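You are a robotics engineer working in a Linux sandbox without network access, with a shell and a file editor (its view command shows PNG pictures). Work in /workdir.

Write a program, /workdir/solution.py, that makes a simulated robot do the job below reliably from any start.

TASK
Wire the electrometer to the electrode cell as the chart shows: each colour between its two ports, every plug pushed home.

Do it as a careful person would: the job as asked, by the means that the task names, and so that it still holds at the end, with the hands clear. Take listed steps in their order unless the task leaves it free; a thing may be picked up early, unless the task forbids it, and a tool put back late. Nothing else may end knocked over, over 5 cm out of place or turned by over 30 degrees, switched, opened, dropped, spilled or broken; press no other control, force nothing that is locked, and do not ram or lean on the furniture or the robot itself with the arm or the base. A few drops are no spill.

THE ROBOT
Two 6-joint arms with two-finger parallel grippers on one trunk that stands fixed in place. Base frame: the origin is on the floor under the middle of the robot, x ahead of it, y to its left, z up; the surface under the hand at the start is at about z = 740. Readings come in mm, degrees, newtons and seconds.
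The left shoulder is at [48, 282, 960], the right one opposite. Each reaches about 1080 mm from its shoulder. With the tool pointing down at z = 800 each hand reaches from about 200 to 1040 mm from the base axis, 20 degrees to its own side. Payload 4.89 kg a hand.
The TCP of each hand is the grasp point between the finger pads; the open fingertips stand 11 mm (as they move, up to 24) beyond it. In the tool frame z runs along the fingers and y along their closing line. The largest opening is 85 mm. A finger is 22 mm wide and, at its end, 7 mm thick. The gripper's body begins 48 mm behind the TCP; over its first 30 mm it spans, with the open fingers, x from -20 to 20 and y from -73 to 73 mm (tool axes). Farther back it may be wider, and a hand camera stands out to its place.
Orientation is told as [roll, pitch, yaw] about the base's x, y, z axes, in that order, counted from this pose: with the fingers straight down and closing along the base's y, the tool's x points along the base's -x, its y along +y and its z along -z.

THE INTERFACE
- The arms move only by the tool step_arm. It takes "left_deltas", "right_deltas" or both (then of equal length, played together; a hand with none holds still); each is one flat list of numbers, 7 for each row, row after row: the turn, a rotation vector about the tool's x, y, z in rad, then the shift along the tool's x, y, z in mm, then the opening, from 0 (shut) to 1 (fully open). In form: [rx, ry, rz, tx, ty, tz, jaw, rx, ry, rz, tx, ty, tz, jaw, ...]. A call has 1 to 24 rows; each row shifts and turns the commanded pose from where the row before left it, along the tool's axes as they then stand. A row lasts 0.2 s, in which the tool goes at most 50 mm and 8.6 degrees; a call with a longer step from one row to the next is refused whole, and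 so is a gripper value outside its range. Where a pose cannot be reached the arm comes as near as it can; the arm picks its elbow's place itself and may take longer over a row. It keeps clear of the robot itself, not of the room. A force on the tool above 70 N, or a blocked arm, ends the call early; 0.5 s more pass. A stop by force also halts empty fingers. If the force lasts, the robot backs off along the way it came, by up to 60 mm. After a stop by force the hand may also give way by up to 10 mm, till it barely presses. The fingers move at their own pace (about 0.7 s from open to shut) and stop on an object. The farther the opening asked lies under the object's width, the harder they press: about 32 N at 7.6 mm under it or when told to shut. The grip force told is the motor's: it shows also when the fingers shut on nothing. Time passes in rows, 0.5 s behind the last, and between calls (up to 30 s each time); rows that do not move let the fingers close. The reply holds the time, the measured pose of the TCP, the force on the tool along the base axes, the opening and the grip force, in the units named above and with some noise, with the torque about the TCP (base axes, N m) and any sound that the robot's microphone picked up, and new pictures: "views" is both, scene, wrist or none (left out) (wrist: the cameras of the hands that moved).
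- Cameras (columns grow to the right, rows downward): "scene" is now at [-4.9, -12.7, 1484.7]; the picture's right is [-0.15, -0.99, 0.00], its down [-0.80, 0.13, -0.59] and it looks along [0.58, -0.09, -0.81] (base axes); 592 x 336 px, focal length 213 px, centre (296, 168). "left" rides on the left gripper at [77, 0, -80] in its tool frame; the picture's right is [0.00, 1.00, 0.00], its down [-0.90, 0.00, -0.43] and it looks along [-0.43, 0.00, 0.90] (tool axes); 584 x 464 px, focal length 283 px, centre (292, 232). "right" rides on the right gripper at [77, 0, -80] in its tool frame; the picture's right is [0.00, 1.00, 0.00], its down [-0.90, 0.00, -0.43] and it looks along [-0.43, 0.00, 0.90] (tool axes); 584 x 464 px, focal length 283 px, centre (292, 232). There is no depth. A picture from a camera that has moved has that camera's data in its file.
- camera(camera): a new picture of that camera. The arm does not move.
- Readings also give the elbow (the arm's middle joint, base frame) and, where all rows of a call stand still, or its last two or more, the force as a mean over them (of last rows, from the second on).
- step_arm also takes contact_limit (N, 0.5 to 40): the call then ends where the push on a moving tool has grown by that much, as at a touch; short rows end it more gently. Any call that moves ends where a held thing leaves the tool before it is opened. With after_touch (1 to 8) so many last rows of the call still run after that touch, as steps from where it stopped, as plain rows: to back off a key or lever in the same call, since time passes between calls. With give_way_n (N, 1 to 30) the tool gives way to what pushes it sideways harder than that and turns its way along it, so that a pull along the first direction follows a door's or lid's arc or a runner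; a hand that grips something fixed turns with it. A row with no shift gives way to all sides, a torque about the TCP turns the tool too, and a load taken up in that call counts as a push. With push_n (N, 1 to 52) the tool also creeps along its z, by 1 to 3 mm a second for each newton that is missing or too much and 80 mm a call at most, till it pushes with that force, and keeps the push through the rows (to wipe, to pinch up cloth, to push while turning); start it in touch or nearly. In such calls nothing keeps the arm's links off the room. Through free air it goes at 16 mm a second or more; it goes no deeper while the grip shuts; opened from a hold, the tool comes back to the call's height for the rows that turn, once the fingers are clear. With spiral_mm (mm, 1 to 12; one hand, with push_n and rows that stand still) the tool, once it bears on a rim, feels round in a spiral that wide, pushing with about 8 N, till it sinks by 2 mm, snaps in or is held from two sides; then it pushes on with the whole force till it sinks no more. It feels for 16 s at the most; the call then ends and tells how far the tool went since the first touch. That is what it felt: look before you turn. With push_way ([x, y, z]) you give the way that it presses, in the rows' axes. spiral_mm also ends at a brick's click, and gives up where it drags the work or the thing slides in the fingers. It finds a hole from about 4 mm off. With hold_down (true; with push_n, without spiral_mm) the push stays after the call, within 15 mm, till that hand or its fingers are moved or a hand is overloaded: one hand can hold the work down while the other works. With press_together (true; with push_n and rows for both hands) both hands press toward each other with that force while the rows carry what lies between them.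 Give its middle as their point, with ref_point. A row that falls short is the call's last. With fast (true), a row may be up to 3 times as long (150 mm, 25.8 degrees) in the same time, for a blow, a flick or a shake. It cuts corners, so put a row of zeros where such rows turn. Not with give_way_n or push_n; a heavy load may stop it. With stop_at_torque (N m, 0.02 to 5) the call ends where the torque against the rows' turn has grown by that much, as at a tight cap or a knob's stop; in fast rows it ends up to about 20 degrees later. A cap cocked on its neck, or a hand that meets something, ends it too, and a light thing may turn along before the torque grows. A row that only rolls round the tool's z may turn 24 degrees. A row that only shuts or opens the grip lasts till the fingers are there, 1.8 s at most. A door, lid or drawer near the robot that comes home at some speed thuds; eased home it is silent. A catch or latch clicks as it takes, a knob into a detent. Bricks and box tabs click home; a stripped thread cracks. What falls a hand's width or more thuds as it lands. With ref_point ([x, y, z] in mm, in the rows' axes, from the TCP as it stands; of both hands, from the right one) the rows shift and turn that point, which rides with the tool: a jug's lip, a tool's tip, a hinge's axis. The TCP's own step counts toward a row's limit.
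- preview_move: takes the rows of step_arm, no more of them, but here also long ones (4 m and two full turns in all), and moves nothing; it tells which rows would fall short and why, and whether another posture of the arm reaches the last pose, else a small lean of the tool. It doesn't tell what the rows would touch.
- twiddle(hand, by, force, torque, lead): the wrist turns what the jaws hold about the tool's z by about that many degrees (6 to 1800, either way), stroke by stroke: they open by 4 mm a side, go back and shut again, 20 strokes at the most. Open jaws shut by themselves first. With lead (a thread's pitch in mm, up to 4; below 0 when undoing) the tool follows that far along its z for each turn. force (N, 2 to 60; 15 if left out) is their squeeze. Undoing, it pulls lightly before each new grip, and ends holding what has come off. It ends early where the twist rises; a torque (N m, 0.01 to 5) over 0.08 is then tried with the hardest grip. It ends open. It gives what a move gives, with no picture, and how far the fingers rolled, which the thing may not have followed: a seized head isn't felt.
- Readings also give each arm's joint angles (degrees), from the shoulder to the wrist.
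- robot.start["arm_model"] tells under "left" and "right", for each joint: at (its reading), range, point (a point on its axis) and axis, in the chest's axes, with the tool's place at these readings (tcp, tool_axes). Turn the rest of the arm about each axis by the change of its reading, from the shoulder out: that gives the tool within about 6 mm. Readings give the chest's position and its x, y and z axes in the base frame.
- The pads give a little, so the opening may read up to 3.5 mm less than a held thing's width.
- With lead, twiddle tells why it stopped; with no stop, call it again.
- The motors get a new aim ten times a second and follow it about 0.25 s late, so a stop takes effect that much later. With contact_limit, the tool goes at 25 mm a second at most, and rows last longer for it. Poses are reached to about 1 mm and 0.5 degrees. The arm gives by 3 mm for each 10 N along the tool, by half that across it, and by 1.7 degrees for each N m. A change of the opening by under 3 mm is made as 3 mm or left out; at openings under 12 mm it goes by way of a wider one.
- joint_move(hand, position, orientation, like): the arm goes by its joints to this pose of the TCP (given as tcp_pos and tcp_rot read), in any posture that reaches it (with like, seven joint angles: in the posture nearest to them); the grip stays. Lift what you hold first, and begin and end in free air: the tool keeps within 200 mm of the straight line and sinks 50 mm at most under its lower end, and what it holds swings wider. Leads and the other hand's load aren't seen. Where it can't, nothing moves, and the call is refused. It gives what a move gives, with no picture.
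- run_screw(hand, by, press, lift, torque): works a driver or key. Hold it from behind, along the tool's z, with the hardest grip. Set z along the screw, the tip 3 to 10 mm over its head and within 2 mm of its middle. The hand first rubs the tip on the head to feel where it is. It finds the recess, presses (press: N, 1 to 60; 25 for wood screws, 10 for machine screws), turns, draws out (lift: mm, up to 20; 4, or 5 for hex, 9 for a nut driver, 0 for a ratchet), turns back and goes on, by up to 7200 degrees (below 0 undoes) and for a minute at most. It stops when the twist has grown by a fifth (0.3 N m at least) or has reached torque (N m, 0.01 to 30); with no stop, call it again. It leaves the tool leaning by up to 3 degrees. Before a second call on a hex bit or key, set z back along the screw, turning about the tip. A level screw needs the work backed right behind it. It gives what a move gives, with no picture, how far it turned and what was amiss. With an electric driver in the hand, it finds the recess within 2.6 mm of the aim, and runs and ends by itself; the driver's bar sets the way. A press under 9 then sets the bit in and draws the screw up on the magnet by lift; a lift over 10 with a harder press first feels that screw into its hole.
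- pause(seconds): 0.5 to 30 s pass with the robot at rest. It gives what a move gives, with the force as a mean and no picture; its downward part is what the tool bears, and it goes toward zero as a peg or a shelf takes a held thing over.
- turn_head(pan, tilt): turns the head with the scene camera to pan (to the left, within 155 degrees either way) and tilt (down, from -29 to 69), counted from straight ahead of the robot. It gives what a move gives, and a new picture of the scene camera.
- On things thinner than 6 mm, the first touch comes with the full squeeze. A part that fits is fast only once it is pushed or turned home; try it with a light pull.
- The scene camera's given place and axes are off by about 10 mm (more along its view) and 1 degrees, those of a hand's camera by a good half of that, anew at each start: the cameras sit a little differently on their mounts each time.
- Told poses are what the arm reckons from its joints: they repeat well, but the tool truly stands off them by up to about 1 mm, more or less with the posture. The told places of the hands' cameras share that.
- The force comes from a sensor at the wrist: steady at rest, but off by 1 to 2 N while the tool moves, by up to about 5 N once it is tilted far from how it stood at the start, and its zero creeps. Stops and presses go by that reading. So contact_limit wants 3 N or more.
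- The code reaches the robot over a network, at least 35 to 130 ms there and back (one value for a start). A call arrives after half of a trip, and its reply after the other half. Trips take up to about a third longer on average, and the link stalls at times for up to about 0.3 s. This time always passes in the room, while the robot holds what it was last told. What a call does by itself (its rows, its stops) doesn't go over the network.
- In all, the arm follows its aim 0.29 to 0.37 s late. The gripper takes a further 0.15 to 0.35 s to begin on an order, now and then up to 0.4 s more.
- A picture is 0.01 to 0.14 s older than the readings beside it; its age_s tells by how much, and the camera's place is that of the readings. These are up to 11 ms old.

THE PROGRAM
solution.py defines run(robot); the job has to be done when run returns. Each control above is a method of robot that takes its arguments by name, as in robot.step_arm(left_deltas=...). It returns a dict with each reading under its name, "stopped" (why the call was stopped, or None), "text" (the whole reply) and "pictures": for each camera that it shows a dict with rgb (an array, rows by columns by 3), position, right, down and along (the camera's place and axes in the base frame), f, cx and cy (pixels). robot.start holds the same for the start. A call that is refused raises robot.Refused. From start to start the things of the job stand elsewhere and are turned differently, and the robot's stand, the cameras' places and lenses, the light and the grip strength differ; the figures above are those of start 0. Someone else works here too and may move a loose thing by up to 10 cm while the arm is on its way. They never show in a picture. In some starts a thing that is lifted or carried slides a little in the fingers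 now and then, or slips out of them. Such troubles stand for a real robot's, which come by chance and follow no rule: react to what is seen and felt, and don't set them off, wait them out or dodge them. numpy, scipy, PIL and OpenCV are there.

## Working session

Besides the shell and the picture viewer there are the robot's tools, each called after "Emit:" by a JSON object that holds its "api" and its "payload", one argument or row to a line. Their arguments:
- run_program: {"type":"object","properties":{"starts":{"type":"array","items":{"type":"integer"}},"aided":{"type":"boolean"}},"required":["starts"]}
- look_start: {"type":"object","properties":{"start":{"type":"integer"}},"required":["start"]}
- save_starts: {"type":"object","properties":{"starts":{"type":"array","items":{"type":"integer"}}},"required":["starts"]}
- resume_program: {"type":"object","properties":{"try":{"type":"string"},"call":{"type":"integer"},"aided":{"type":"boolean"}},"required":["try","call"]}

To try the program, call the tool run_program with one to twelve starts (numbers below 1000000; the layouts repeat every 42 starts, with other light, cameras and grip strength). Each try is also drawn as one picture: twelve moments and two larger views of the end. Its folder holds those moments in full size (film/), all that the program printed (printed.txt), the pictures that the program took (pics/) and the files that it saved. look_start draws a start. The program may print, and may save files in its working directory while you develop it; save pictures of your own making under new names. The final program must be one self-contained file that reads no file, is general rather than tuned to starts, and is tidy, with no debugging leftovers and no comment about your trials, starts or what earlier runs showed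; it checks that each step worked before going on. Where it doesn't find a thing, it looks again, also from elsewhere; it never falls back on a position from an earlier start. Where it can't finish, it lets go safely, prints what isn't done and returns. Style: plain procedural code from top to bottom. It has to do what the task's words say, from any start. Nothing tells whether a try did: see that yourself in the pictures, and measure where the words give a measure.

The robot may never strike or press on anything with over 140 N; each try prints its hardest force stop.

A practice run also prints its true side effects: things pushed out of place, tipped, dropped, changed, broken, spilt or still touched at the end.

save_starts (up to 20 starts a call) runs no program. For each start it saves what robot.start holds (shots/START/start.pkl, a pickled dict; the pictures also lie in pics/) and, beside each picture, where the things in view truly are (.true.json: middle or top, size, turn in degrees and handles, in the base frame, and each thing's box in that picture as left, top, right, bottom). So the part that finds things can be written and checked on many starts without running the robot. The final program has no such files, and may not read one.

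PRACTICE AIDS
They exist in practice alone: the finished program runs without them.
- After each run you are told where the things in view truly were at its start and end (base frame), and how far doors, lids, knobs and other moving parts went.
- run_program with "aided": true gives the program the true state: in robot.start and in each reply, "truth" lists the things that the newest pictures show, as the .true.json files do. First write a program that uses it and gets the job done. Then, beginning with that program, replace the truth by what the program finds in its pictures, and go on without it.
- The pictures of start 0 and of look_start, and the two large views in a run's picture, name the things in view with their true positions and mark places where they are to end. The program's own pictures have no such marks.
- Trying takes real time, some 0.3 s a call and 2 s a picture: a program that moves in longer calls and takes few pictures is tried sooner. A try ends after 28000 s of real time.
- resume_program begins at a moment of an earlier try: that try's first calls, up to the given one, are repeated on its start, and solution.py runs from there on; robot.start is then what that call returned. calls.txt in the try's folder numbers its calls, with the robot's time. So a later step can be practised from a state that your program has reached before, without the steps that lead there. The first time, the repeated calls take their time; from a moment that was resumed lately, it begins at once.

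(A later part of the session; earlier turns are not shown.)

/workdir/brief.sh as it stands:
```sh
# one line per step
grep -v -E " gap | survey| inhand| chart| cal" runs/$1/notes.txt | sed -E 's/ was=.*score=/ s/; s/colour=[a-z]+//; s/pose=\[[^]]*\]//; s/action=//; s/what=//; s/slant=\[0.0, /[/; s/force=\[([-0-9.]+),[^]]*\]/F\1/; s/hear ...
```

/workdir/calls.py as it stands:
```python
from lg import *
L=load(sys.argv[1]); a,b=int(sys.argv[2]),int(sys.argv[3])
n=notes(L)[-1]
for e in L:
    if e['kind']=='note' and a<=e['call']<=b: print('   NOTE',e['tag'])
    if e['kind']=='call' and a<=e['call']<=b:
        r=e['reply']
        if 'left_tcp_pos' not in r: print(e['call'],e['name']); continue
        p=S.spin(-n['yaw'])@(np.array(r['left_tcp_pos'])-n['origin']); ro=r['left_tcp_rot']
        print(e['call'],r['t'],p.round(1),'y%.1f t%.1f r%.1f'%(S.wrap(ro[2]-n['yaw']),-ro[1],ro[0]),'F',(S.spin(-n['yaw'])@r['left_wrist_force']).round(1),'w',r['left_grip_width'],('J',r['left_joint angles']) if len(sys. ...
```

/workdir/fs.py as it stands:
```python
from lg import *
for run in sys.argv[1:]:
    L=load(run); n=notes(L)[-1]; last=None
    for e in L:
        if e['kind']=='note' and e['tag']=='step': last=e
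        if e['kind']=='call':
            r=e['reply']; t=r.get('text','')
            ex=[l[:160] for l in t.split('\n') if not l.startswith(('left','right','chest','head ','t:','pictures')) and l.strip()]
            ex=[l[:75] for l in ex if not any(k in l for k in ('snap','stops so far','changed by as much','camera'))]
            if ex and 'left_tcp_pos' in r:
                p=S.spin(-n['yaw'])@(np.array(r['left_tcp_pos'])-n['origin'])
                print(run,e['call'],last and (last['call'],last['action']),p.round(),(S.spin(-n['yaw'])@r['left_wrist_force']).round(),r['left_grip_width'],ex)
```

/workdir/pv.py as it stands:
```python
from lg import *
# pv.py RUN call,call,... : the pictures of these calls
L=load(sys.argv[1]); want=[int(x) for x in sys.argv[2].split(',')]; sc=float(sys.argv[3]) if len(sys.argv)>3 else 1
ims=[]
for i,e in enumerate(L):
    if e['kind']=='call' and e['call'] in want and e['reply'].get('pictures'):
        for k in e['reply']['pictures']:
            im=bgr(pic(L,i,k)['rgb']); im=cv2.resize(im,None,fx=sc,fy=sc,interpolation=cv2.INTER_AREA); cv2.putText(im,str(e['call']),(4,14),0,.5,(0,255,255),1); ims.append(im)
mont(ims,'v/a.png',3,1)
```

Emit:
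{"api": "run_program", "payload": {
  "starts": [22,24,25,26,28,29,18,55,53,48,65,61],
  "aided": true
}}

```text
start 22: the program ran to its end; ended at 1186 s after 260 calls; force stops 0; side effects: none; picture: runs/022_start22/film.png
truly, at the start (base frame, mm): red test lead middle [406.0, 710.0, 743.0]; red plug middle [419.0, 549.0, 746.0], turned -12.0 degrees; red plug middle [383.0, 550.0, 746.0], turned -167.0 degrees; white test lead middle [524.0, 304.0, 744.0]; white plug middle [524.0, 465.0, 746.0], turned 177.0 degrees; white plug middle [547.0, 463.0, 746.0], turned 178.0 degrees; blue test lead middle [472.0, 683.0, 743.0]; blue plug middle [457.0, 844.0, 746.0], turned 159.0 degrees; blue plug middle [493.0, 843.0, 746.0], turned 11.0 degrees; green test lead middle [480.0, 261.0, 743.0]; green plug middle [402.0, 401.0, 746.0], turned 24.0 degrees; green plug middle [435.0, 417.0, 746.0], turned 19.0 degrees; yellow test lead middle [533.0, 718.0, 743.0]; yellow plug middle [556.0, 560.0, 746.0], turned -166.0 degrees; yellow plug middle [521.0, 555.0, 746.0], turned -169.0 degrees
truly, at the end (base frame, mm): red test lead middle [459.0, 515.0, 757.0]; red plug middle [577.0, 700.0, 778.0], turned 88.0 degrees; red plug middle [577.0, 344.0, 778.0], turned 72.0 degrees; white test lead middle [502.0, 447.0, 766.0]; white plug middle [577.0, 614.0, 778.0], turned -90.0 degrees; blue test lead middle [475.0, 572.0, 760.0]; blue plug middle [577.0, 657.0, 778.0], turned 85.0 degrees; blue plug middle [577.0, 473.0, 778.0], turned -90.0 degrees; green test lead middle [468.0, 544.0, 759.0]; green plug middle [577.0, 743.0, 778.0], turned -87.0 degrees; green plug middle [577.0, 430.0, 778.0], turned 88.0 degrees; yellow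 test lead middle [532.0, 541.0, 765.0]; yellow plug middle [577.0, 387.0, 778.0], turned 89.0 degrees; yellow plug middle [577.0, 571.0, 778.0], turned 91.0 degrees; dial thermometer middle [566.0, 949.0, 791.0], turned -90.0 degrees; specimen carrier middle [565.0, 1013.0, 823.0], turned -90.0 degrees
All ten plugs are home.
real 2012 cpu 112

start 24: the program ran to its end; ended at 1308 s after 286 calls; force stops 0; side effects: none; picture: runs/022_start24/film.png
truly, at the start (base frame, mm): red test lead middle [414.0, 683.0, 743.0]; red plug middle [424.0, 521.0, 746.0], turned -9.0 degrees; red plug middle [388.0, 524.0, 746.0], turned 179.0 degrees; white test lead middle [470.0, 199.0, 744.0]; white plug middle [481.0, 359.0, 746.0], turned 172.0 degrees; white plug middle [517.0, 355.0, 746.0], turned 171.0 degrees; blue test lead middle [475.0, 588.0, 743.0]; blue plug middle [457.0, 749.0, 746.0], turned 167.0 degrees; blue plug middle [493.0, 749.0, 746.0], turned 7.0 degrees; green test lead middle [422.0, 167.0, 743.0]; green plug middle [386.0, 327.0, 746.0], turned 8.0 degrees; green plug middle [421.0, 326.0, 746.0], turned 0.0 degrees; yellow test lead middle [534.0, 630.0, 743.0]; yellow plug middle [560.0, 473.0, 746.0], turned -165.0 degrees; yellow plug middle [525.0, 467.0, 746.0], turned -168.0 degrees; dial thermometer middle [566.0, 849.0, 791.0], turned -90.0 degrees
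truly, at the end (base frame, mm): red test lead middle [458.0, 411.0, 755.0]; red plug middle [577.0, 244.0, 778.0], turned 43.0 degrees; white test lead middle [478.0, 392.0, 764.0]; white plug middle [577.0, 514.0, 778.0], turned -90.0 degrees; white plug middle [577.0, 201.0, 778.0], turned 90.0 degrees; blue test lead middle [451.0, 476.0, 765.0]; blue plug middle [577.0, 557.0, 778.0], turned -87.0 degrees; blue plug middle [577.0, 373.0, 778.0], turned 89.0 degrees; green test lead middle [451.0, 465.0, 759.0]; green plug middle [577.0, 330.0, 778.0], turned -87.0 degrees; yellow test lead middle [438.0, 385.0, 755.0]; yellow plug middle [577.0, 287.0, 778.0], turned 89.0 degrees; yellow plug middle [577.0, 471.0, 778.0], turned 84.0 degrees
All ten plugs are home.
real 2117 cpu 126

start 25: the program ran to its end; ended at 1214 s after 244 calls; force stops 0; side effects: none; picture: runs/022_start25/film.png
truly, at the start (base frame, mm): red test lead middle [762.0, 274.0, 743.0]; red plug middle [667.0, 143.0, 746.0], turned -54.0 degrees; red plug middle [641.0, 167.0, 746.0], turned 152.0 degrees; white test lead middle [546.0, -150.0, 743.0]; white plug middle [639.0, -27.0, 746.0], turned 148.0 degrees; white plug middle [670.0, -44.0, 746.0], turned -14.0 degrees; blue test lead middle [787.0, 173.0, 744.0]; blue plug middle [881.0, 305.0, 746.0], turned -31.0 degrees; blue plug middle [891.0, 294.0, 746.0], turned -33.0 degrees; green test lead middle [475.0, -5.0, 743.0]; green plug middle [608.0, 87.0, 746.0], turned 106.0 degrees; green plug middle [625.0, 55.0, 746.0], turned -22.0 degrees; yellow test lead middle [799.0, 186.0, 743.0]; yellow plug middle [755.0, 32.0, 746.0], turned 170.0 degrees; yellow plug middle [721.0, 44.0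, 746.0], turned 162.0 degrees; dial thermometer middle [1035.0, 307.0, 791.0], turned -135.0 degrees
truly, at the end (base frame, mm): red test lead middle [653.0, 71.0, 757.0]; red plug middle [616.0, -129.0, 778.0], turned 39.0 degrees; white test lead middle [660.0, 10.0, 762.0]; white plug middle [586.0, -160.0, 778.0], turned 45.0 degrees; white plug middle [806.0, 62.0, 778.0], turned 40.0 degrees; blue test lead middle [674.0, 88.0, 762.0]; blue plug middle [707.0, -38.0, 778.0], turned 44.0 degrees; green test lead middle [735.0, 53.0, 757.0]; green plug middle [677.0, -68.0, 778.0], turned -134.0 degrees; yellow test lead middle [654.0, 62.0, 759.0]; yellow plug middle [776.0, 31.0, 778.0], turned 43.0 degrees; yellow plug middle [646.0, -99.0, 778.0], turned 45.0 degrees
All ten plugs are home.
real 2141 cpu 121

start 26: the program ran to its end; ended at 985 s after 213 calls; force stops 0; side effects: none; picture: runs/022_start26/film.png
truly, at the start (base frame, mm): red test lead middle [756.0, 240.0, 743.0]; red plug middle [642.0, 124.0, 746.0], turned -59.0 degrees; red plug middle [622.0, 153.0, 746.0], turned 130.0 degrees; white test lead middle [395.0, -167.0, 745.0]; white plug middle [534.0, -97.0, 746.0], turned -71.0 degrees; white plug middle [555.0, -120.0, 746.0], turned -69.0 degrees; blue test lead middle [718.0, 127.0, 743.0]; blue plug middle [824.0, 250.0, 746.0], turned 107.0 degrees; blue plug middle [848.0, 224.0, 747.0], turned -84.0 degrees; green test lead middle [389.0, -145.0, 743.0]; green plug middle [482.0, -14.0, 746.0], turned -40.0 degrees; green plug middle [509.0, -38.0, 746.0], turned 132.0 degrees; yellow test lead middle [764.0, 101.0, 743.0]; yellow plug middle [675.0, -34.0, 746.0], turned 168.0 degrees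; yellow plug middle [647.0, -11.0, 746.0], turned 148.0 degrees
truly, at the end (base frame, mm): red test lead middle [578.0, 2.0, 756.0]; red plug middle [797.0, 52.0, 778.0], turned 43.0 degrees; red plug middle [545.0, -200.0, 778.0], turned -130.0 degrees; white test lead middle [544.0, -36.0, 763.0]; white plug middle [736.0, -9.0, 778.0], turned -136.0 degrees; white plug middle [515.0, -230.0, 778.0], turned -135.0 degrees; blue test lead middle [611.0, 28.0, 755.0]; blue plug middle [766.0, 21.0, 778.0], turned 45.0 degrees; blue plug middle [637.0, -109.0, 778.0], turned -79.0 degrees; green test lead middle [611.0, 29.0, 757.0]; green plug middle [827.0, 82.0, 778.0], turned -132.0 degrees; green plug middle [606.0, -139.0, 778.0], turned 44.0 degrees; yellow test lead middle [610.0, -13.0, 767.0]; yellow plug middle [706.0, -40.0, 778.0], turned -134.0 degrees; yellow plug middle [576.0, -169.0, 778.0], turned 46.0 degrees; dial thermometer middle [965.0, 236.0, 791.0], turned -135.0 degrees
All ten plugs are home.
real 1618 cpu 92

start 28: the program ran to its end; ended at 1234 s after 258 calls; force stops 1, the hardest at 70 N; side effects: none; picture: runs/022_start28/film.png
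truly, at the start (base frame, mm): red test lead middle [489.0, 587.0, 743.0]; red plug middle [474.0, 426.0, 746.0], turned -20.0 degrees; red plug middle [439.0, 433.0, 746.0], turned -178.0 degrees; white test lead middle [572.0, 108.0, 743.0]; white plug middle [571.0, 270.0, 746.0], turned 168.0 degrees; white plug middle [607.0, 266.0, 746.0], turned 34.0 degrees; blue test lead middle [564.0, 580.0, 745.0]; blue plug middle [637.0, 720.0, 746.0], turned 148.0 degrees; green test lead middle [406.0, 130.0, 734.0]; green plug middle [446.0, 285.0, 746.0], turned -24.0 degrees; green plug middle [479.0, 271.0, 746.0], turned -24.0 degrees; yellow test lead middle [567.0, 671.0, 743.0]; yellow plug middle [598.0, 535.0, 746.0], turned -176.0 degrees; yellow plug middle [563.0, 539.0, 746.0], turned 179.0 degrees; dial thermometer middle [616.0, 799.0, 791.0], turned -90.0 degrees
truly, at the end (base frame, mm): red test lead middle [510.0, 362.0, 761.0]; red plug middle [627.0, 194.0, 778.0], turned 79.0 degrees; white test lead middle [515.0, 307.0, 762.0]; white plug middle [627.0, 151.0, 778.0], turned 86.0 degrees; white plug middle [627.0, 464.0, 778.0], turned -84.0 degrees; blue test lead middle [526.0, 406.0, 756.0]; blue plug middle [627.0, 507.0, 778.0], turned -92.0 degrees; blue plug middle [627.0, 323.0, 778.0], turned -86.0 degrees; green test lead middle [492.0, 433.0, 758.0]; green plug middle [627.0, 280.0, 778.0], turned -90.0 degrees; yellow test lead middle [559.0, 380.0, 770.0]; yellow plug middle [627.0, 237.0, 778.0], turned -89.0 degrees; yellow plug middle [627.0, 421.0, 778.0], turned 88.0 degrees
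All ten plugs are home.
real 1998 cpu 111

start 29: the program ran to its end; ended at 1561 s after 302 calls; force stops 0; side effects: none; picture: runs/022_start29/film.png
truly, at the start (base frame, mm): red test lead middle [782.0, 234.0, 743.0]; red plug middle [665.0, 123.0, 746.0], turned -56.0 degrees; red plug middle [643.0, 151.0, 746.0], turned 145.0 degrees; white test lead middle [544.0, -154.0, 743.0]; white plug middle [622.0, -14.0, 746.0], turned 142.0 degrees; white plug middle [652.0, -33.0, 746.0], turned 119.0 degrees; blue test lead middle [752.0, 151.0, 743.0]; blue plug middle [853.0, 277.0, 747.0], turned -112.0 degrees; blue plug middle [878.0, 252.0, 746.0], turned -32.0 degrees; green test lead middle [532.0, -124.0, 746.0]; green plug middle [568.0, 33.0, 746.0], turned -17.0 degrees; green plug middle [598.0, 20.0, 746.0], turned -29.0 degrees; yellow test lead middle [855.0, 153.0, 743.0]; yellow plug middle [748.0, 32.0, 746.0], turned 156.0 degrees; yellow plug middle [724.0, 59.0, 746.0], turned 142.0 degrees
truly, at the end (base frame, mm): red test lead middle [643.0, 19.0, 755.0]; red plug middle [581.0, -165.0, 778.0], turned -133.0 degrees; red plug middle [832.0, 87.0, 778.0], turned -131.0 degrees; white test lead middle [578.0, -45.0, 759.0]; white plug middle [771.0, 26.0, 778.0], turned -135.0 degrees; white plug middle [550.0, -195.0, 778.0], turned 45.0 degrees; blue test lead middle [701.0, 35.0, 761.0]; blue plug middle [802.0, 57.0, 778.0], turned -135.0 degrees; blue plug middle [672.0, -73.0, 778.0], turned 37.0 degrees; green test lead middle [673.0, 58.0, 759.0]; green plug middle [862.0, 117.0, 778.0], turned -132.0 degrees; green plug middle [641.0, -104.0, 778.0], turned 46.0 degrees; yellow test lead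 middle [570.0, 41.0, 760.0]; yellow plug middle [741.0, -4.0, 778.0], turned 45.0 degrees; yellow plug middle [611.0, -134.0, 778.0], turned 44.0 degrees
All ten plugs are home.
real 2528 cpu 143

start 18: the program ran to its end; ended at 900 s after 192 calls; force stops 0; side effects: none; picture: runs/022_start18/film.png
truly, at the start (base frame, mm): red test lead middle [393.0, 791.0, 743.0]; red plug middle [411.0, 631.0, 746.0], turned -8.0 degrees; red plug middle [375.0, 631.0, 746.0], turned -169.0 degrees; white test lead middle [535.0, 208.0, 743.0]; white plug middle [498.0, 358.0, 746.0], turned -161.0 degrees; white plug middle [531.0, 372.0, 746.0], turned 36.0 degrees; blue test lead middle [476.0, 639.0, 743.0]; blue plug middle [455.0, 799.0, 746.0], turned 166.0 degrees; blue plug middle [491.0, 800.0, 746.0], turned 10.0 degrees; green test lead middle [443.0, 243.0, 743.0]; green plug middle [394.0, 397.0, 746.0], turned -175.0 degrees; green plug middle [429.0, 404.0, 746.0], turned 52.0 degrees; yellow test lead middle [540.0, 670.0, 743.0]; yellow plug middle [556.0, 509.0, 746.0], turned -167.0 degrees; yellow plug middle [520.0, 510.0, 746.0], turned -174.0 degrees
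truly, at the end (base frame, mm): red test lead middle [458.0, 464.0, 754.0]; red plug middle [577.0, 650.0, 778.0], turned 88.0 degrees; red plug middle [577.0, 294.0, 778.0], turned -85.0 degrees; white test lead middle [513.0, 381.0, 762.0]; white plug middle [577.0, 564.0, 778.0], turned -90.0 degrees; white plug middle [577.0, 251.0, 778.0], turned 90.0 degrees; blue test lead middle [440.0, 528.0, 753.0]; blue plug middle [577.0, 607.0, 778.0], turned 88.0 degrees; blue plug middle [577.0, 423.0, 778.0], turned -90.0 degrees; green test lead middle [450.0, 521.0, 753.0]; green plug middle [577.0, 693.0, 778.0], turned 88.0 degrees; green plug middle [577.0, 380.0, 778.0], turned -89.0 degrees; yellow test lead middle [457.0, 421.0, 758.0]; yellow plug middle [577.0, 521.0, 778.0], turned 90.0 degrees; yellow plug middle [577.0, 337.0, 778.0], turned 90.0 degrees; dial thermometer middle [565.0, 899.0, 791.0], turned -90.0 degrees
All ten plugs are home.
real 1506 cpu 86

start 55: the program ran to its end; ended at 3583 s after 606 calls; force stops 1, the hardest at 70 N; side effects: rw blue lead is still touched; picture: runs/022_start55/film.png
truly, at the start (base frame, mm): red test lead middle [822.0, 336.0, 743.0]; red plug middle [734.0, 200.0, 746.0], turned -48.0 degrees; red plug middle [706.0, 223.0, 746.0], turned 152.0 degrees; white test lead middle [504.0, -127.0, 744.0]; white plug middle [620.0, -21.0, 747.0], turned 164.0 degrees; white plug middle [646.0, -43.0, 746.0], turned -50.0 degrees; blue test lead middle [799.0, 212.0, 743.0]; blue plug middle [903.0, 336.0, 746.0], turned 118.0 degrees; blue plug middle [927.0, 310.0, 746.0], turned -38.0 degrees; green test lead middle [557.0, -96.0, 744.0]; green plug middle [559.0, 67.0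, 746.0], turned 0.0 degrees; green plug middle [596.0, 59.0, 746.0], turned -11.0 degrees; yellow test lead middle [861.0, 187.0, 743.0]; yellow plug middle [776.0, 49.0, 746.0], turned 156.0 degrees; yellow plug middle [747.0, 71.0, 746.0], turned 148.0 degrees
truly, at the end (base frame, mm): red test lead middle [666.0, 70.0, 756.0]; red plug middle [616.0, -129.0, 778.0], turned 41.0 degrees; red plug middle [868.0, 123.0, 778.0], turned -131.0 degrees; white test lead middle [659.0, 14.0, 767.0]; white plug middle [807.0, 62.0, 778.0], turned 45.0 degrees; white plug middle [586.0, -159.0, 778.0], turned 44.0 degrees; blue test lead middle [675.0, 137.0, 823.0]; blue plug middle [707.0, -38.0, 778.0], turned -131.0 degrees; green test lead middle [726.0, 138.0, 770.0]; green plug middle [671.0, 179.0, 747.0], turned -116.0 degrees; yellow test lead middle [705.0, 56.0, 774.0]; yellow plug middle [776.0, 31.0, 778.0], turned 45.0 degrees; yellow plug middle [646.0, -99.0, 778.0], turned 44.0 degrees
Not done, because no way was found to go on. Not home: the blue plug for port 3 from the left, the green plug for port 7 from the left.
real 4992 cpu 333

start 53: the program ran to its end; ended at 1380 s after 284 calls; force stops 0; side effects: none; picture: runs/022_start53/film.png
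truly, at the start (base frame, mm): red test lead middle [633.0, 242.0, 743.0]; red plug middle [547.0, 105.0, 746.0], turned -49.0 degrees; red plug middle [519.0, 127.0, 746.0], turned 152.0 degrees; white test lead middle [445.0, -143.0, 744.0]; white plug middle [566.0, -35.0, 746.0], turned 114.0 degrees; white plug middle [585.0, -65.0, 746.0], turned -26.0 degrees; blue test lead middle [641.0, 159.0, 743.0]; blue plug middle [739.0, 287.0, 746.0], turned 115.0 degrees; blue plug middle [765.0, 263.0, 746.0], turned -31.0 degrees; green test lead middle [459.0, -127.0, 743.0]; green plug middle [473.0, 35.0, 746.0], turned 162.0 degrees; green plug middle [507.0, 25.0, 746.0], turned -18.0 degrees; yellow test lead middle [758.0, 129.0, 743.0]; yellow plug middle [653.0, 4.0, 746.0], turned 130.0 degrees; yellow plug middle [633.0, 34.0, 746.0], turned 127.0 degrees; air filter middle [893.0, 356.0, 760.0], turned -135.0 degrees
truly, at the end (base frame, mm): red test lead middle [588.0, 31.0, 767.0]; red plug middle [509.0, -164.0, 778.0], turned 43.0 degrees; red plug middle [761.0, 87.0, 778.0], turned -132.0 degrees; white test lead middle [510.0, 7.0, 765.0]; white plug middle [479.0, -195.0, 778.0], turned 44.0 degrees; white plug middle [701.0, 26.0, 778.0], turned 40.0 degrees; blue test lead middle [589.0, 74.0, 761.0]; blue plug middle [731.0, 57.0, 778.0], turned 36.0 degrees; blue plug middle [601.0, -73.0, 778.0], turned 43.0 degrees; green test lead middle [596.0, 46.0, 761.0]; green plug middle [792.0, 117.0, 778.0], turned 45.0 degrees; green plug middle [571.0, -104.0, 778.0], turned -135.0 degrees; yellow test lead middle [599.0, 7.0, 755.0]; yellow plug middle [670.0, -4.0, 778.0], turned 44.0 degrees; yellow plug middle [540.0, -134.0, 778.0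], turned -133.0 degrees; dial thermometer middle [929.0, 271.0, 791.0], turned -135.0 degrees
All ten plugs are home.
real 2150 cpu 124

start 48: the program ran to its end; ended at 838 s after 180 calls; force stops 0; side effects: none; picture: runs/022_start48/film.png
truly, at the start (base frame, mm): red test lead middle [638.0, 254.0, 742.0]; red plug middle [567.0, 109.0, 746.0], turned -33.0 degrees; red plug middle [536.0, 128.0, 746.0], turned -33.0 degrees; white test lead middle [375.0, -101.0, 744.0]; white plug middle [525.0, -28.0, 746.0], turned -64.0 degrees; white plug middle [532.0, -84.0, 746.0], turned 41.0 degrees; blue test lead middle [706.0, 165.0, 744.0]; blue plug middle [798.0, 298.0, 747.0], turned 164.0 degrees; blue plug middle [827.0, 273.0, 747.0], turned -47.0 degrees; green test lead middle [380.0, -122.0, 744.0]; green plug middle [442.0, 27.0, 746.0], turned 140.0 degrees; green plug middle [474.0, 10.0, 747.0], turned -172.0 degrees; yellow test lead middle [726.0, 166.0, 743.0]; yellow plug middle [664.0, 18.0, 746.0], turned 167.0 degrees; yellow plug middle [631.0, 33.0, 747.0], turned -18.0 degrees
truly, at the end (base frame, mm): red test lead middle [541.0, 33.0, 757.0]; red plug middle [761.0, 87.0, 778.0], turned 44.0 degrees; red plug middle [510.0, -165.0, 778.0], turned 44.0 degrees; white test lead middle [503.0, 15.0, 756.0]; white plug middle [701.0, 26.0, 778.0], turned -132.0 degrees; white plug middle [480.0, -195.0, 778.0], turned 44.0 degrees; blue test lead middle [608.0, 84.0, 759.0]; blue plug middle [731.0, 57.0, 778.0], turned 45.0 degrees; blue plug middle [601.0, -73.0, 778.0], turned -134.0 degrees; green test lead middle [604.0, 79.0, 760.0]; green plug middle [792.0, 117.0, 778.0], turned 44.0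 degrees; green plug middle [571.0, -104.0, 778.0], turned 45.0 degrees; yellow test lead middle [603.0, 20.0, 762.0]; yellow plug middle [540.0, -134.0, 778.0], turned 44.0 degrees; yellow plug middle [670.0, -4.0, 778.0], turned 44.0 degrees
All ten plugs are home.
real 1429 cpu 84

start 65: the program ran to its end; ended at 1010 s after 229 calls; force stops 0; side effects: none; picture: runs/022_start65/film.png
truly, at the start (base frame, mm): red test lead middle [845.0, 252.0, 745.0]; red plug middle [704.0, 180.0, 750.0], turned -69.0 degrees; red plug middle [684.0, 217.0, 747.0], turned -69.0 degrees; white test lead middle [572.0, -22.0, 743.0]; white plug middle [718.0, 47.0, 746.0], turned 99.0 degrees; white plug middle [730.0, 13.0, 746.0], turned -17.0 degrees; blue test lead middle [817.0, 253.0, 744.0]; blue plug middle [935.0, 362.0, 746.0], turned -50.0 degrees; blue plug middle [958.0, 333.0, 747.0], turned 173.0 degrees; green test lead middle [453.0, 14.0, 736.0]; green plug middle [577.0, 116.0, 746.0], turned -58.0 degrees; green plug middle [596.0, 85.0, 746.0], turned -58.0 degrees; yellow test lead middle [910.0, 210.0, 744.0]; yellow plug middle [805.0, 83.0, 746.0], turned 137.0 degrees; yellow plug middle [785.0, 114.0, 746.0], turned 130.0 degrees
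truly, at the end (base frame, mm): red test lead middle [718.0, 67.0, 758.0]; red plug middle [651.0, -94.0, 778.0], turned -134.0 degrees; red plug middle [903.0, 158.0, 778.0], turned 44.0 degrees; white test lead middle [652.0, 64.0, 760.0]; white plug middle [621.0, -124.0, 778.0], turned 43.0 degrees; white plug middle [842.0, 97.0, 778.0], turned 45.0 degrees; blue test lead middle [742.0, 100.0, 758.0]; blue plug middle [873.0, 127.0, 778.0], turned 16.0 degrees; blue plug middle [743.0, -3.0, 778.0], turned 39.0 degrees; green test lead middle [735.0, 128.0, 760.0]; green plug middle [933.0, 188.0, 778.0], turned -134.0 degrees; green plug middle [712.0, -33.0, 778.0], turned -132.0 degrees; yellow test lead middle [725.0, 126.0, 756.0]; yellow plug middle [812.0, 67.0, 778.0], turned 45.0 degrees; yellow plug middle [682.0, -63.0, 778.0], turned 43.0 degrees; dial thermometer middle [1071.0, 342.0, 791.0], turned -135.0 degrees
All ten plugs are home.
real 1707 cpu 97

start 61: the program ran to its end; ended at 939 s after 208 calls; force stops 0; side effects: none; picture: runs/022_start61/film.png
truly, at the start (base frame, mm): red test lead middle [774.0, 291.0, 743.0]; red plug middle [692.0, 152.0, 746.0], turned -45.0 degrees; red plug middle [664.0, 174.0, 746.0], turned 155.0 degrees; white test lead middle [494.0, -127.0, 743.0]; white plug middle [606.0, -10.0, 746.0], turned 122.0 degrees; white plug middle [629.0, -38.0, 746.0], turned -1.0 degrees; blue test lead middle [794.0, 188.0, 743.0]; blue plug middle [893.0, 316.0, 746.0], turned 116.0 degrees; blue plug middle [919.0, 291.0, 746.0], turned -32.0 degrees; green test lead middle [524.0, -42.0, 743.0]; green plug middle [606.0, 84.0, 746.0], turned 156.0 degrees; green plug middle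 [640.0, 72.0, 746.0], turned -7.0 degrees; yellow test lead middle [867.0, 183.0, 743.0]; yellow plug middle [768.0, 57.0, 746.0], turned 145.0 degrees; yellow plug middle [740.0, 80.0, 746.0], turned 142.0 degrees
truly, at the end (base frame, mm): red test lead middle [640.0, 60.0, 756.0]; red plug middle [867.0, 122.0, 778.0], turned 44.0 degrees; red plug middle [616.0, -129.0, 778.0], turned -130.0 degrees; white test lead middle [601.0, 43.0, 756.0]; white plug middle [807.0, 62.0, 778.0], turned 52.0 degrees; white plug middle [586.0, -160.0, 778.0], turned 48.0 degrees; blue test lead middle [681.0, 107.0, 758.0]; blue plug middle [837.0, 92.0, 778.0], turned 41.0 degrees; blue plug middle [707.0, -38.0, 778.0], turned -133.0 degrees; green test lead middle [690.0, 90.0, 758.0]; green plug middle [898.0, 153.0, 778.0], turned -135.0 degrees; green plug middle [676.0, -68.0, 778.0], turned -135.0 degrees; yellow test lead middle [691.0, 61.0, 761.0]; yellow plug middle [776.0, 31.0, 778.0], turned 45.0 degrees; yellow plug middle [646.0, -99.0, 778.0], turned 45.0 degrees
All ten plugs are home.
real 1613 cpu 87
```

```bash
cd /workdir; python3 fs.py 022_start55 022_start28 | cut -c1-220 | grep -v snap | head -30; sh brief.sh 022_start55 190 | head -44
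```

```text
022_start55 443 (439, 'pull_cord') [-173.  -59.   31.] [ 5. -5.  0.] 5.2 ['stopped in row 3 (left hand): the held thing left the tool; the commanded p']
022_start55 458 (455, 'move_plug') [-113.    6.   31.] [-1.  1.  3.] 4.9 ['stopped in row 1 (left hand): the force on the tool passed its limit at 70 ']
022_start55 592 (588, 'move_plug') [-223.  124.   32.] [ 0.  0. -1.] 13.3 ['heard: pop']
022_start28 58 (57, 'move_plug') [ -2. 219. 104.] [-1. -1.  5.] 20.8 ['stopped in row 12 (left hand): the force on the tool passed its limit at 70']

14 t45 move_plug c-6 (red@[-199, 139]/-85 grip(c1 t0 r5 l0) 1) | hover s0.95 | grip c1 cv5.34 | press F-2.4 | press F-3.5 | push gap=0.07 F-16.3 (snap) |
26 t101 move_plug c6 (green@[-190, -82]/125 grip(c1 t8 r0 l0) 0) | hover s0.97 | grip c0 cv4.71 | press F-3.7 | press F-3.7 | push gap=0.59 F-14.3 (snap) | push gap=0.24 F-23.0 (snap) |
39 t165 move_plug c15 (green@[-202, 63]/-178 grip(c1 t8 r0 l0) 6) | hover s0.98 | grip c0 cv4.71 | caught F0.1 | lay spot=[-120.0, -75.0, 6.5] turn=51.28 | caught F0.8 |
51 t231 move_plug c30 (blue@[-139, 351]/88 grip(c1 t8 r0 l0) 2) | hover s0.94 | grip c0 cv4.71 | press F-3.5 | press F-4.2 | push gap=0.10 F-10.7 (snap) | push gap=-0.40 F-21.1 (snap) |
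64 t288 move_plug c18 (red@[-167, 63]/-95 grip(c1 t8 r0 l0) 8) | hover s0.94 | grip c0 cv4.71 | press F-2.8 | press F-3.0 | push gap=-0.32 F-13.4 (snap) | push gap=-1.59 F-18.9 (snap) |
77 t349 move_plug c36 (white@[-24, -8]/21 grip(c17 t0 r-20 l0) None) | hover s0.82 | grip c21 cv0.61 | lay spot=[-150.0, -150.0, 6.5] turn=22.91 |
85 t403 move_plug c17 (white@[-40, -3]/2 grip(c1 t8 r0 l0) 9) | hover s0.76 | grip c0 cv4.71 | press F-1.0 | press F-5.4 | push gap=-1.17 F-9.8 (snap) | push gap=-1.87 F-18.2 (snap) |
98 t460 move_plug c38 (blue@[-103, 349]/88 grip(c9 t0 r0 l4) None) | hover s0.93 | grip c9 cv2.20 | lay spot=[-140.0, 285.0, 6.5] turn=88.39 |
107 t510 move_plug c35 (blue@[-139, 285]/89 grip(c1 t8 r0 l0) 5) | hover s0.92 | grip c0 cv4.71 | press F-4.7 | press F-3.8 | push gap=0.60 F-16.0 (snap) | push gap=-1.59 F-18.0 (snap) |
120 t572 move_plug c42 (yellow@[-26, 66]/-84 grip(c23 t0 r25 l0) None) | hover s0.93 | grip c20 cv0.88 | lay spot=[-130.0, 225.0, 6.5] turn=-83.34 |
128 t625 move_plug c13 (yellow@[-71, 29]/-57 grip(c1 t8 r0 l0) 7) | hover s0.97 | grip c0 cv4.71 | press F-2.7 | press F-3.2 | push gap=-0.03 F-11.1 (snap) | push gap=-0.24 F-22.1 (snap) |
141 t679 move_plug c30 (yellow@[-163, 204]/-167 grip(c12 t8 r0 l0) 4) | hover s0.98 | grip c3 cv4.71 | press F-4.3 | press F-5.4 | push gap=-0.07 F-9.6 (snap) | push gap=-1.20 F-15.8 (snap) 
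157 t740 move_plug c45 (white@[-133, -169]/2 grip(c9 t0 r0 l4) None) | hover s0.73 | grip c9 cv2.20 | lay spot=[-130.0, -210.0, 6.5] turn=1.62 |
165 t785 move_plug c24 (white@[-133, -210]/-9 grip(c1 t8 r0 l0) 3) | hover s0.80 | grip c0 cv4.71 | press F-1.2 | press F-6.4 | push gap=-1.55 F-10.0 (snap) | push gap=-1.83 F-19.0 (snap) |
178 t844 pull_cord c145 (green [-86.1, -73.8, 2.0] grip(c75 t0 r0 l-0) 100) | cord length=45.00 opening=12.00 |
183 t881 pull_cord c147 (green [-99.9, -57.5, 2.0] grip(c78 t0 r0 l-0) 100) | cord length=65.00 opening=12.00 |
189 t924 move_plug c103 (green@[-111, -55]/-39 grip(c79 t0 r0 l0) 6) | hover s0.69 | grip c78 cv4.71 |
193 t957 move_plug c53 (green@[-133, -11]/66 grip(c17 t0 r0 l4) None) | hover s0.53 |
197 t994 move_plug c69 (green@[-132, -9]/65 grip(c33 t0 r0 l4) None) | hover s0.52 |
201 t1029 move_plug c99 (green@[-132, -10]/65 grip(c64 t0 r0 l4) None) | hover s0.52 |
205 t1062 move_plug c131 (green@[-132, -9]/65 grip(c105 t8 r0 l0) 6) | hover s0.49 |
209 t1097 move_plug c123 (green@[-133, -11]/65 grip(c88 t0 r0 l4) None) | hover s0.51 |
213 t1131 move_plug c178 (green@[-133, -11]/66 grip(c142 t0 r0 l4) None) | hover s0.53 |
217 t1165 move_plug c155 (green@[-132, -10]/65 grip(c130 t0 r5 l0) 6) | hover s0.52 |
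221 t1200 pull_cord c122 (green [-133.9, -13.7, 6.5] grip(c72 t0 r0 l-0) 35) | cord length=15.00 opening=12.00 |
227 t1240 move_plug c161 (green@[-133, -10]/66 grip(c135 t0 r0 l0) 6) | hover s0.53 |
231 t1275 move_plug c171 (green@[-133, -10]/67 grip(c145 t0 r10 l0) 6) | hover s0.54 |
235 t1308 move_plug c179 (green@[-133, -9]/67 grip(c154 t0 r-5 l0) 6) | hover s0.53 |
239 t1343 move_plug c185 (green@[-132, -10]/66 grip(c150 t0 r0 l4) None) | hover s0.54 |
243 t1378 move_plug c201 (green@[-132, -9]/67 grip(c175 t0 r15 l0) 6) | hover s0.54 |
247 t1412 move_plug c201 (green@[-133, -9]/67 grip(c165 t-22 r0 l0) None) | hover s0.64 | grip c177 cv4.22 |
253 t1455 move_plug c106 (green@[-121, -50]/-48 grip(c82 t0 r5 l0) 6) | hover s0.46 |
258 t1490 move_plug c107 (green@[-121, -50]/-48 grip(c71 t0 r0 l4) None) | hover s0.52 |
263 t1525 move_plug c127 (green@[-121, -50]/-47 grip(c103 t8 r0 l0) 6) | hover s0.54 |
268 t1561 move_plug c131 (green@[-121, -50]/-47 grip(c95 t0 r0 l4) None) | hover s0.51 |
273 t1596 move_plug c144 (green@[-121, -50]/-48 grip(c119 t0 r5 l0) 6) | hover s0.45 |
278 t1631 move_plug c152 (green@[-121, -50]/-47 grip(c127 t0 r-5 l0) 6) | hover s0.54 |
283 t1666 move_plug c160 (green@[-121, -50]/-48 grip(c135 t0 r15 l0) 6) | hover s0.43 |
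288 t1701 move_plug c177 (green@[-121, -50]/-48 grip(c142 t0 r25 l0) None) | hover s0.65 | grip c162 cv4.71 |
292 t1736 pull_cord c161 (green [-89.5, -65.4, 2.0] grip(c91 t0 r0 l-0) 100) | cord length=165.00 opening=12.00 |
298 t1777 push_again cost=-50 (4) | push gap=2.11 F-19.8 () | push gap=-0.51 F-19.9 () | push gap=-3.69 F-20.1 () |
307 t1815 pull_cord c163 (green [-89.1, -65.8, 2.0] grip(c93 t0 r0 l-0) 100) | cord length=125.00 opening=12.00 |
313 t1857 pull_cord c137 (green [-136.3, -12.0, 6.5] grip(c86 t0 r0 l-0) 35) | cord length=55.00 opening=12.00 |
```

```bash
cd /workdir && python3 calls.py 022_start28 55 60 j | grep -v NOTE | cut -c1-260; python3 calls.py 022_start55 39 51 | grep -v NOTE | cut -c1-170;  python3 calls.py 022_start55 453 460 | grep -v NOTE | cut -c1-170; sh brief.sh 022_start55 170 | tail -n +45 | awk 'NR%1==0' | tail -22; python3 pv.py 022_start55 38,50,177,178,192,194 0.9
```

```text
55 241.6 [-153.   219.2   28.7] y65.3 t-0.0 r0.0 F [ 0.4 -0.1  0.4] w 20.8 ('J', [-38.7, 21.3, 0.0, 130.7, 151.9, 90.0, 26.5]) 
56 252.6 [-58.2 174.7 250. ] y0.2 t-10.3 r0.2 F [ 0.5 -0.5 -0.6] w 20.8 ('J', [-25.8, 12.7, 0.0, 96.8, 100.3, 94.6, -25.4]) 
57 267.6 [ -58.2 -174.6  250. ] y0.2 t-10.0 r-0.1 F [ 0.4  0.1 -0.1] w 20.8 ('J', [8.9, 16.3, 0.0, 91.9, 98.4, 88.3, 8.9]) 
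58 274.1 [ -2.1 219.2 104.3] y48.2 t-2.2 r-0.3 F [-1.  -1.1  4.9] w 20.8 ('J', [-29.7, 26.8, 0.0, 102.9, 127.8, 89.0, 18.4]) ['stopped in row 12 (left hand): the force on the tool passed ']
59 278.9 [-70.2 203.4 170.4] y48.2 t-0.2 r0.0 F [ 0.2 -0.1 -0.3] w 20.8 ('J', [-31.4, 12.6, 0.0, 112.0, 124.4, 90.0, 16.7]) 
60 281.0 [-69.4 203.8 170.6] y87.9 t0.2 r0.0 F [ 0.7  0.1 -0.4] w 20.8 ('J', [-31.3, 12.6, 0.0, 112.1, 124.8, 90.2, 56.5]) 
39 164.8 [ -58.3 -174.3  250. ] y0.1 t-10.4 r0.0 F [ 1.3  0.1 -0.9] w 21.7  
40 177.3 [-182.1   53.6   74. ] y174.1 t7.1 r-0.1 F [ 0.3 -0.  -1.1] w 21.7  
41 178.4 [-186.9   62.9   66.7] y-178.5 t7.9 r0.1 F [ 0.1 -0.4 -0.1] w 21.7  
42 181.2 [-193.2   63.4   25.9] y-179.0 t7.9 r0.0 F [-0.6 -0.2  1.5] w 21.7  
43 183.1 [-193.    63.4   26.2] y-179.0 t8.0 r0.0 F [ 0.4 -0.  -0.1] w 12.9  
44 192.6 [-90.1 -43.1  80.8] y51.3 t8.6 r0.3 F [ 0.1  4.  -1.9] w 12.9  ['stopped in row 22 (left hand): the force on the tool changed']
45 194.4 [-111.3  -23.8   81.2] y50.7 t7.9 r0.1 F [ 0.1 -0.1 -0.8] w 12.9  
46 197.2 [-118.7  -49.1   82.5] y51.1 t8.1 r0.1 F [ 0.8  4.5 -0.8] w 12.9  ['stopped in row 4 (left hand): the force on the tool changed ']
47 199.1 [-110.3  -22.8   81.9] y50.8 t7.9 r0.0 F [ 0.4  0.1 -2. ] w 12.9  
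48 202.3 [-110.7  -22.7   32.4] y50.8 t7.9 r0.0 F [-0.8  1.4  0.4] w 12.9  ['stopped in row 11 (left hand): the force on the tool changed']
49 204.1 [-110.4  -22.4   31.6] y50.9 t7.9 r0.0 F [-0.7  1.6  0.2] w 19.9  
50 216.3 [ -57.8 -174.   249.6] y0.1 t-10.0 r-0.3 F [-0.4 -0.2 -1.2] w 20.6  
51 231.2 [-58.5 175.7 249.8] y0.1 t-10.0 r-0.3 F [-0.1 -0.3 -0.9] w 20.6  
453 2667.2 [-57.1 174.6 247.8] y-0.2 t-10.2 r-0.2 F [ 1.   0.4 -1.9] w 20.6  
454 2682.1 [ -57.7 -175.4  248.8] y-0.2 t-10.2 r-0.2 F [ 0.3  0.6 -2. ] w 20.6  
455 2686.4 [-50.1  -3.6 149. ] y-0.0 t-0.1 r0.1 F [ 0.1  0.2 -1.3] w 20.6  
456 2692.1 [-119.8   -0.6   70.1] y-140.9 t0.1 r0.1 F [ 0.5  0.6 -0.6] w 20.6  
457 2695.3 [-113.4    5.4   29.7] y-141.9 t-0.0 r0.1 F [-0.1  1.6  2.9] w 21.3  
458 2696.7 [-112.6    5.6   30.8] y-141.9 t-0.0 r-0.2 F [-1.3  1.4  2.8] w 4.9  ['stopped in row 1 (left hand): the force on the tool passed i']
459 2698.4 [-112.8    5.5   30.4] y-141.9 t-0.2 r0.1 F [ 0.2  0.5 -0.5] w 20.6  
460 2711.5 [-59.8 175.1 249.8] y0.2 t-9.7 r-0.1 F [ 0.4  0.4 -1.5] w 20.6  
439 t2600 pull_cord c152 (green [-136.1, -14.1, 6.5] grip(c101 t0 r0 l-0) 35) | cord length=195.00 opening=12.00 | lay spot=[-190.0, -105.0, 6.5] turn=-91.37 | caught F4.
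449 t2644 pull_cord c155 (green [-137.0, -12.2, 6.5] grip(c104 t0 r0 l-0) 35) | cord length=275.00 opening=12.00 |
455 t2686 move_plug c146 (green@[-124, -5]/-141 grip(c110 t0 r0 l4) None) | hover s0.62 | grip c144 cv2.20 |
462 t2731 pull_cord c145 (green [-127.8, -4.0, 6.5] grip(c95 t0 r0 l-0) 35) | cord length=205.00 opening=12.00 |
468 t2770 move_plug c131 (green@[-124, 3]/-140 grip(c105 t8 r0 l0) 6) | hover s0.72 | grip c170 cv3.11 |
473 t2812 move_plug c147 (green@[-123, -1]/-138 grip(c121 t8 r0 l0) 6) | hover s0.87 | grip c189 cv3.11 |
478 t2853 pull_cord c160 (green [-128.2, -6.4, 6.5] grip(c109 t0 r0 l-0) 35) | cord length=45.00 opening=12.00 |
484 t2894 move_plug c133 (green@[-120, -1]/-137 grip(c97 t0 r0 l4) None) | hover s0.90 | grip c132 cv2.91 | lay spot=[-140.0, 240.0, 6.5] turn=-90.00 | caught F3.3 | shed
499 t2984 move_plug c126 (green@[-116, 26]/-126 grip(c91 t0 r0 l4) None) | hover s0.90 | grip c51 cv2.20 | lay spot=[-140.0, 270.0, 6.5] turn=-90.00 | caught F3.5 |
509 t3037 move_plug c77 (green@[-121, 22]/-129 grip(c41 t0 r10 l0) None) | hover s0.89 | grip c162 cv2.20 | lay spot=[-130.0, 270.0, 6.5] turn=-90.00 | caught F2.4 |
519 t3098 move_plug c100 (green@[-144, 138]/-168 grip(c71 t8 r0 l0) 6) | hover s0.78 | grip c70 cv4.71 |
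526 t3140 move_plug c88 (green@[-147, 120]/-6 grip(c52 t0 r0 l4) None) | hover s0.96 | grip c58 cv2.20 |
531 t3174 push_again cost=-50 (5) | push gap=0.08 F-15.4 () | push gap=-0.21 F-23.6 () |
539 t3212 move_plug c53 (green@[-147, 105]/-2 grip(c17 t0 r0 l4) None) | hover s0.95 | grip c17 cv2.20 | lay spot=[-190.0, 60.0, 6.5] turn=-1.72 |
548 t3261 move_plug c37 (green@[-189, 62]/0 grip(c17 t0 r0 l4) None) | hover s0.94 | grip c17 cv2.20 | lay spot=[-130.0, 225.0, 6.5] turn=0.52 |
559 t3322 move_plug c100 (green@[-155, 151]/1 grip(c71 t8 r0 l0) 6) | hover s0.79 | grip c70 cv4.71 |
564 t3358 move_plug c108 (green@[-150, 141]/13 grip(c79 t8 r0 l0) 6) | hover s0.73 | grip c78 cv4.71 |
569 t3396 move_plug c112 (green@[-148, 137]/20 grip(c77 t0 r0 l4) None) | hover s0.94 | grip c79 cv2.20 | lay spot=[-150.0, 195.0, 6.5] turn=19.28 |
578 t3442 move_plug c53 (green@[-170, 159]/14 grip(c24 t0 r0 l4) None) | hover s0.88 | grip c40 cv2.20 | lay spot=[-140.0, 210.0, 6.5] turn=13.38 |
588 t3497 move_plug c115 (green@[-177, 134]/12 grip(c90 t0 r0 l4) None) | hover s0.84 | grip c93 cv2.20 | lay spot=[-160.0, 195.0, 6.5] turn=12.14 |
598 t3553 pull_cord c54 (blue [-31.0, 125.4, 6.5] grip(c19 t0 r0 l-0) 35) | cord length=135.00 opening=12.00 | lay spot=[-110.0, 195.0, 6.5] turn=51.16 |
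```

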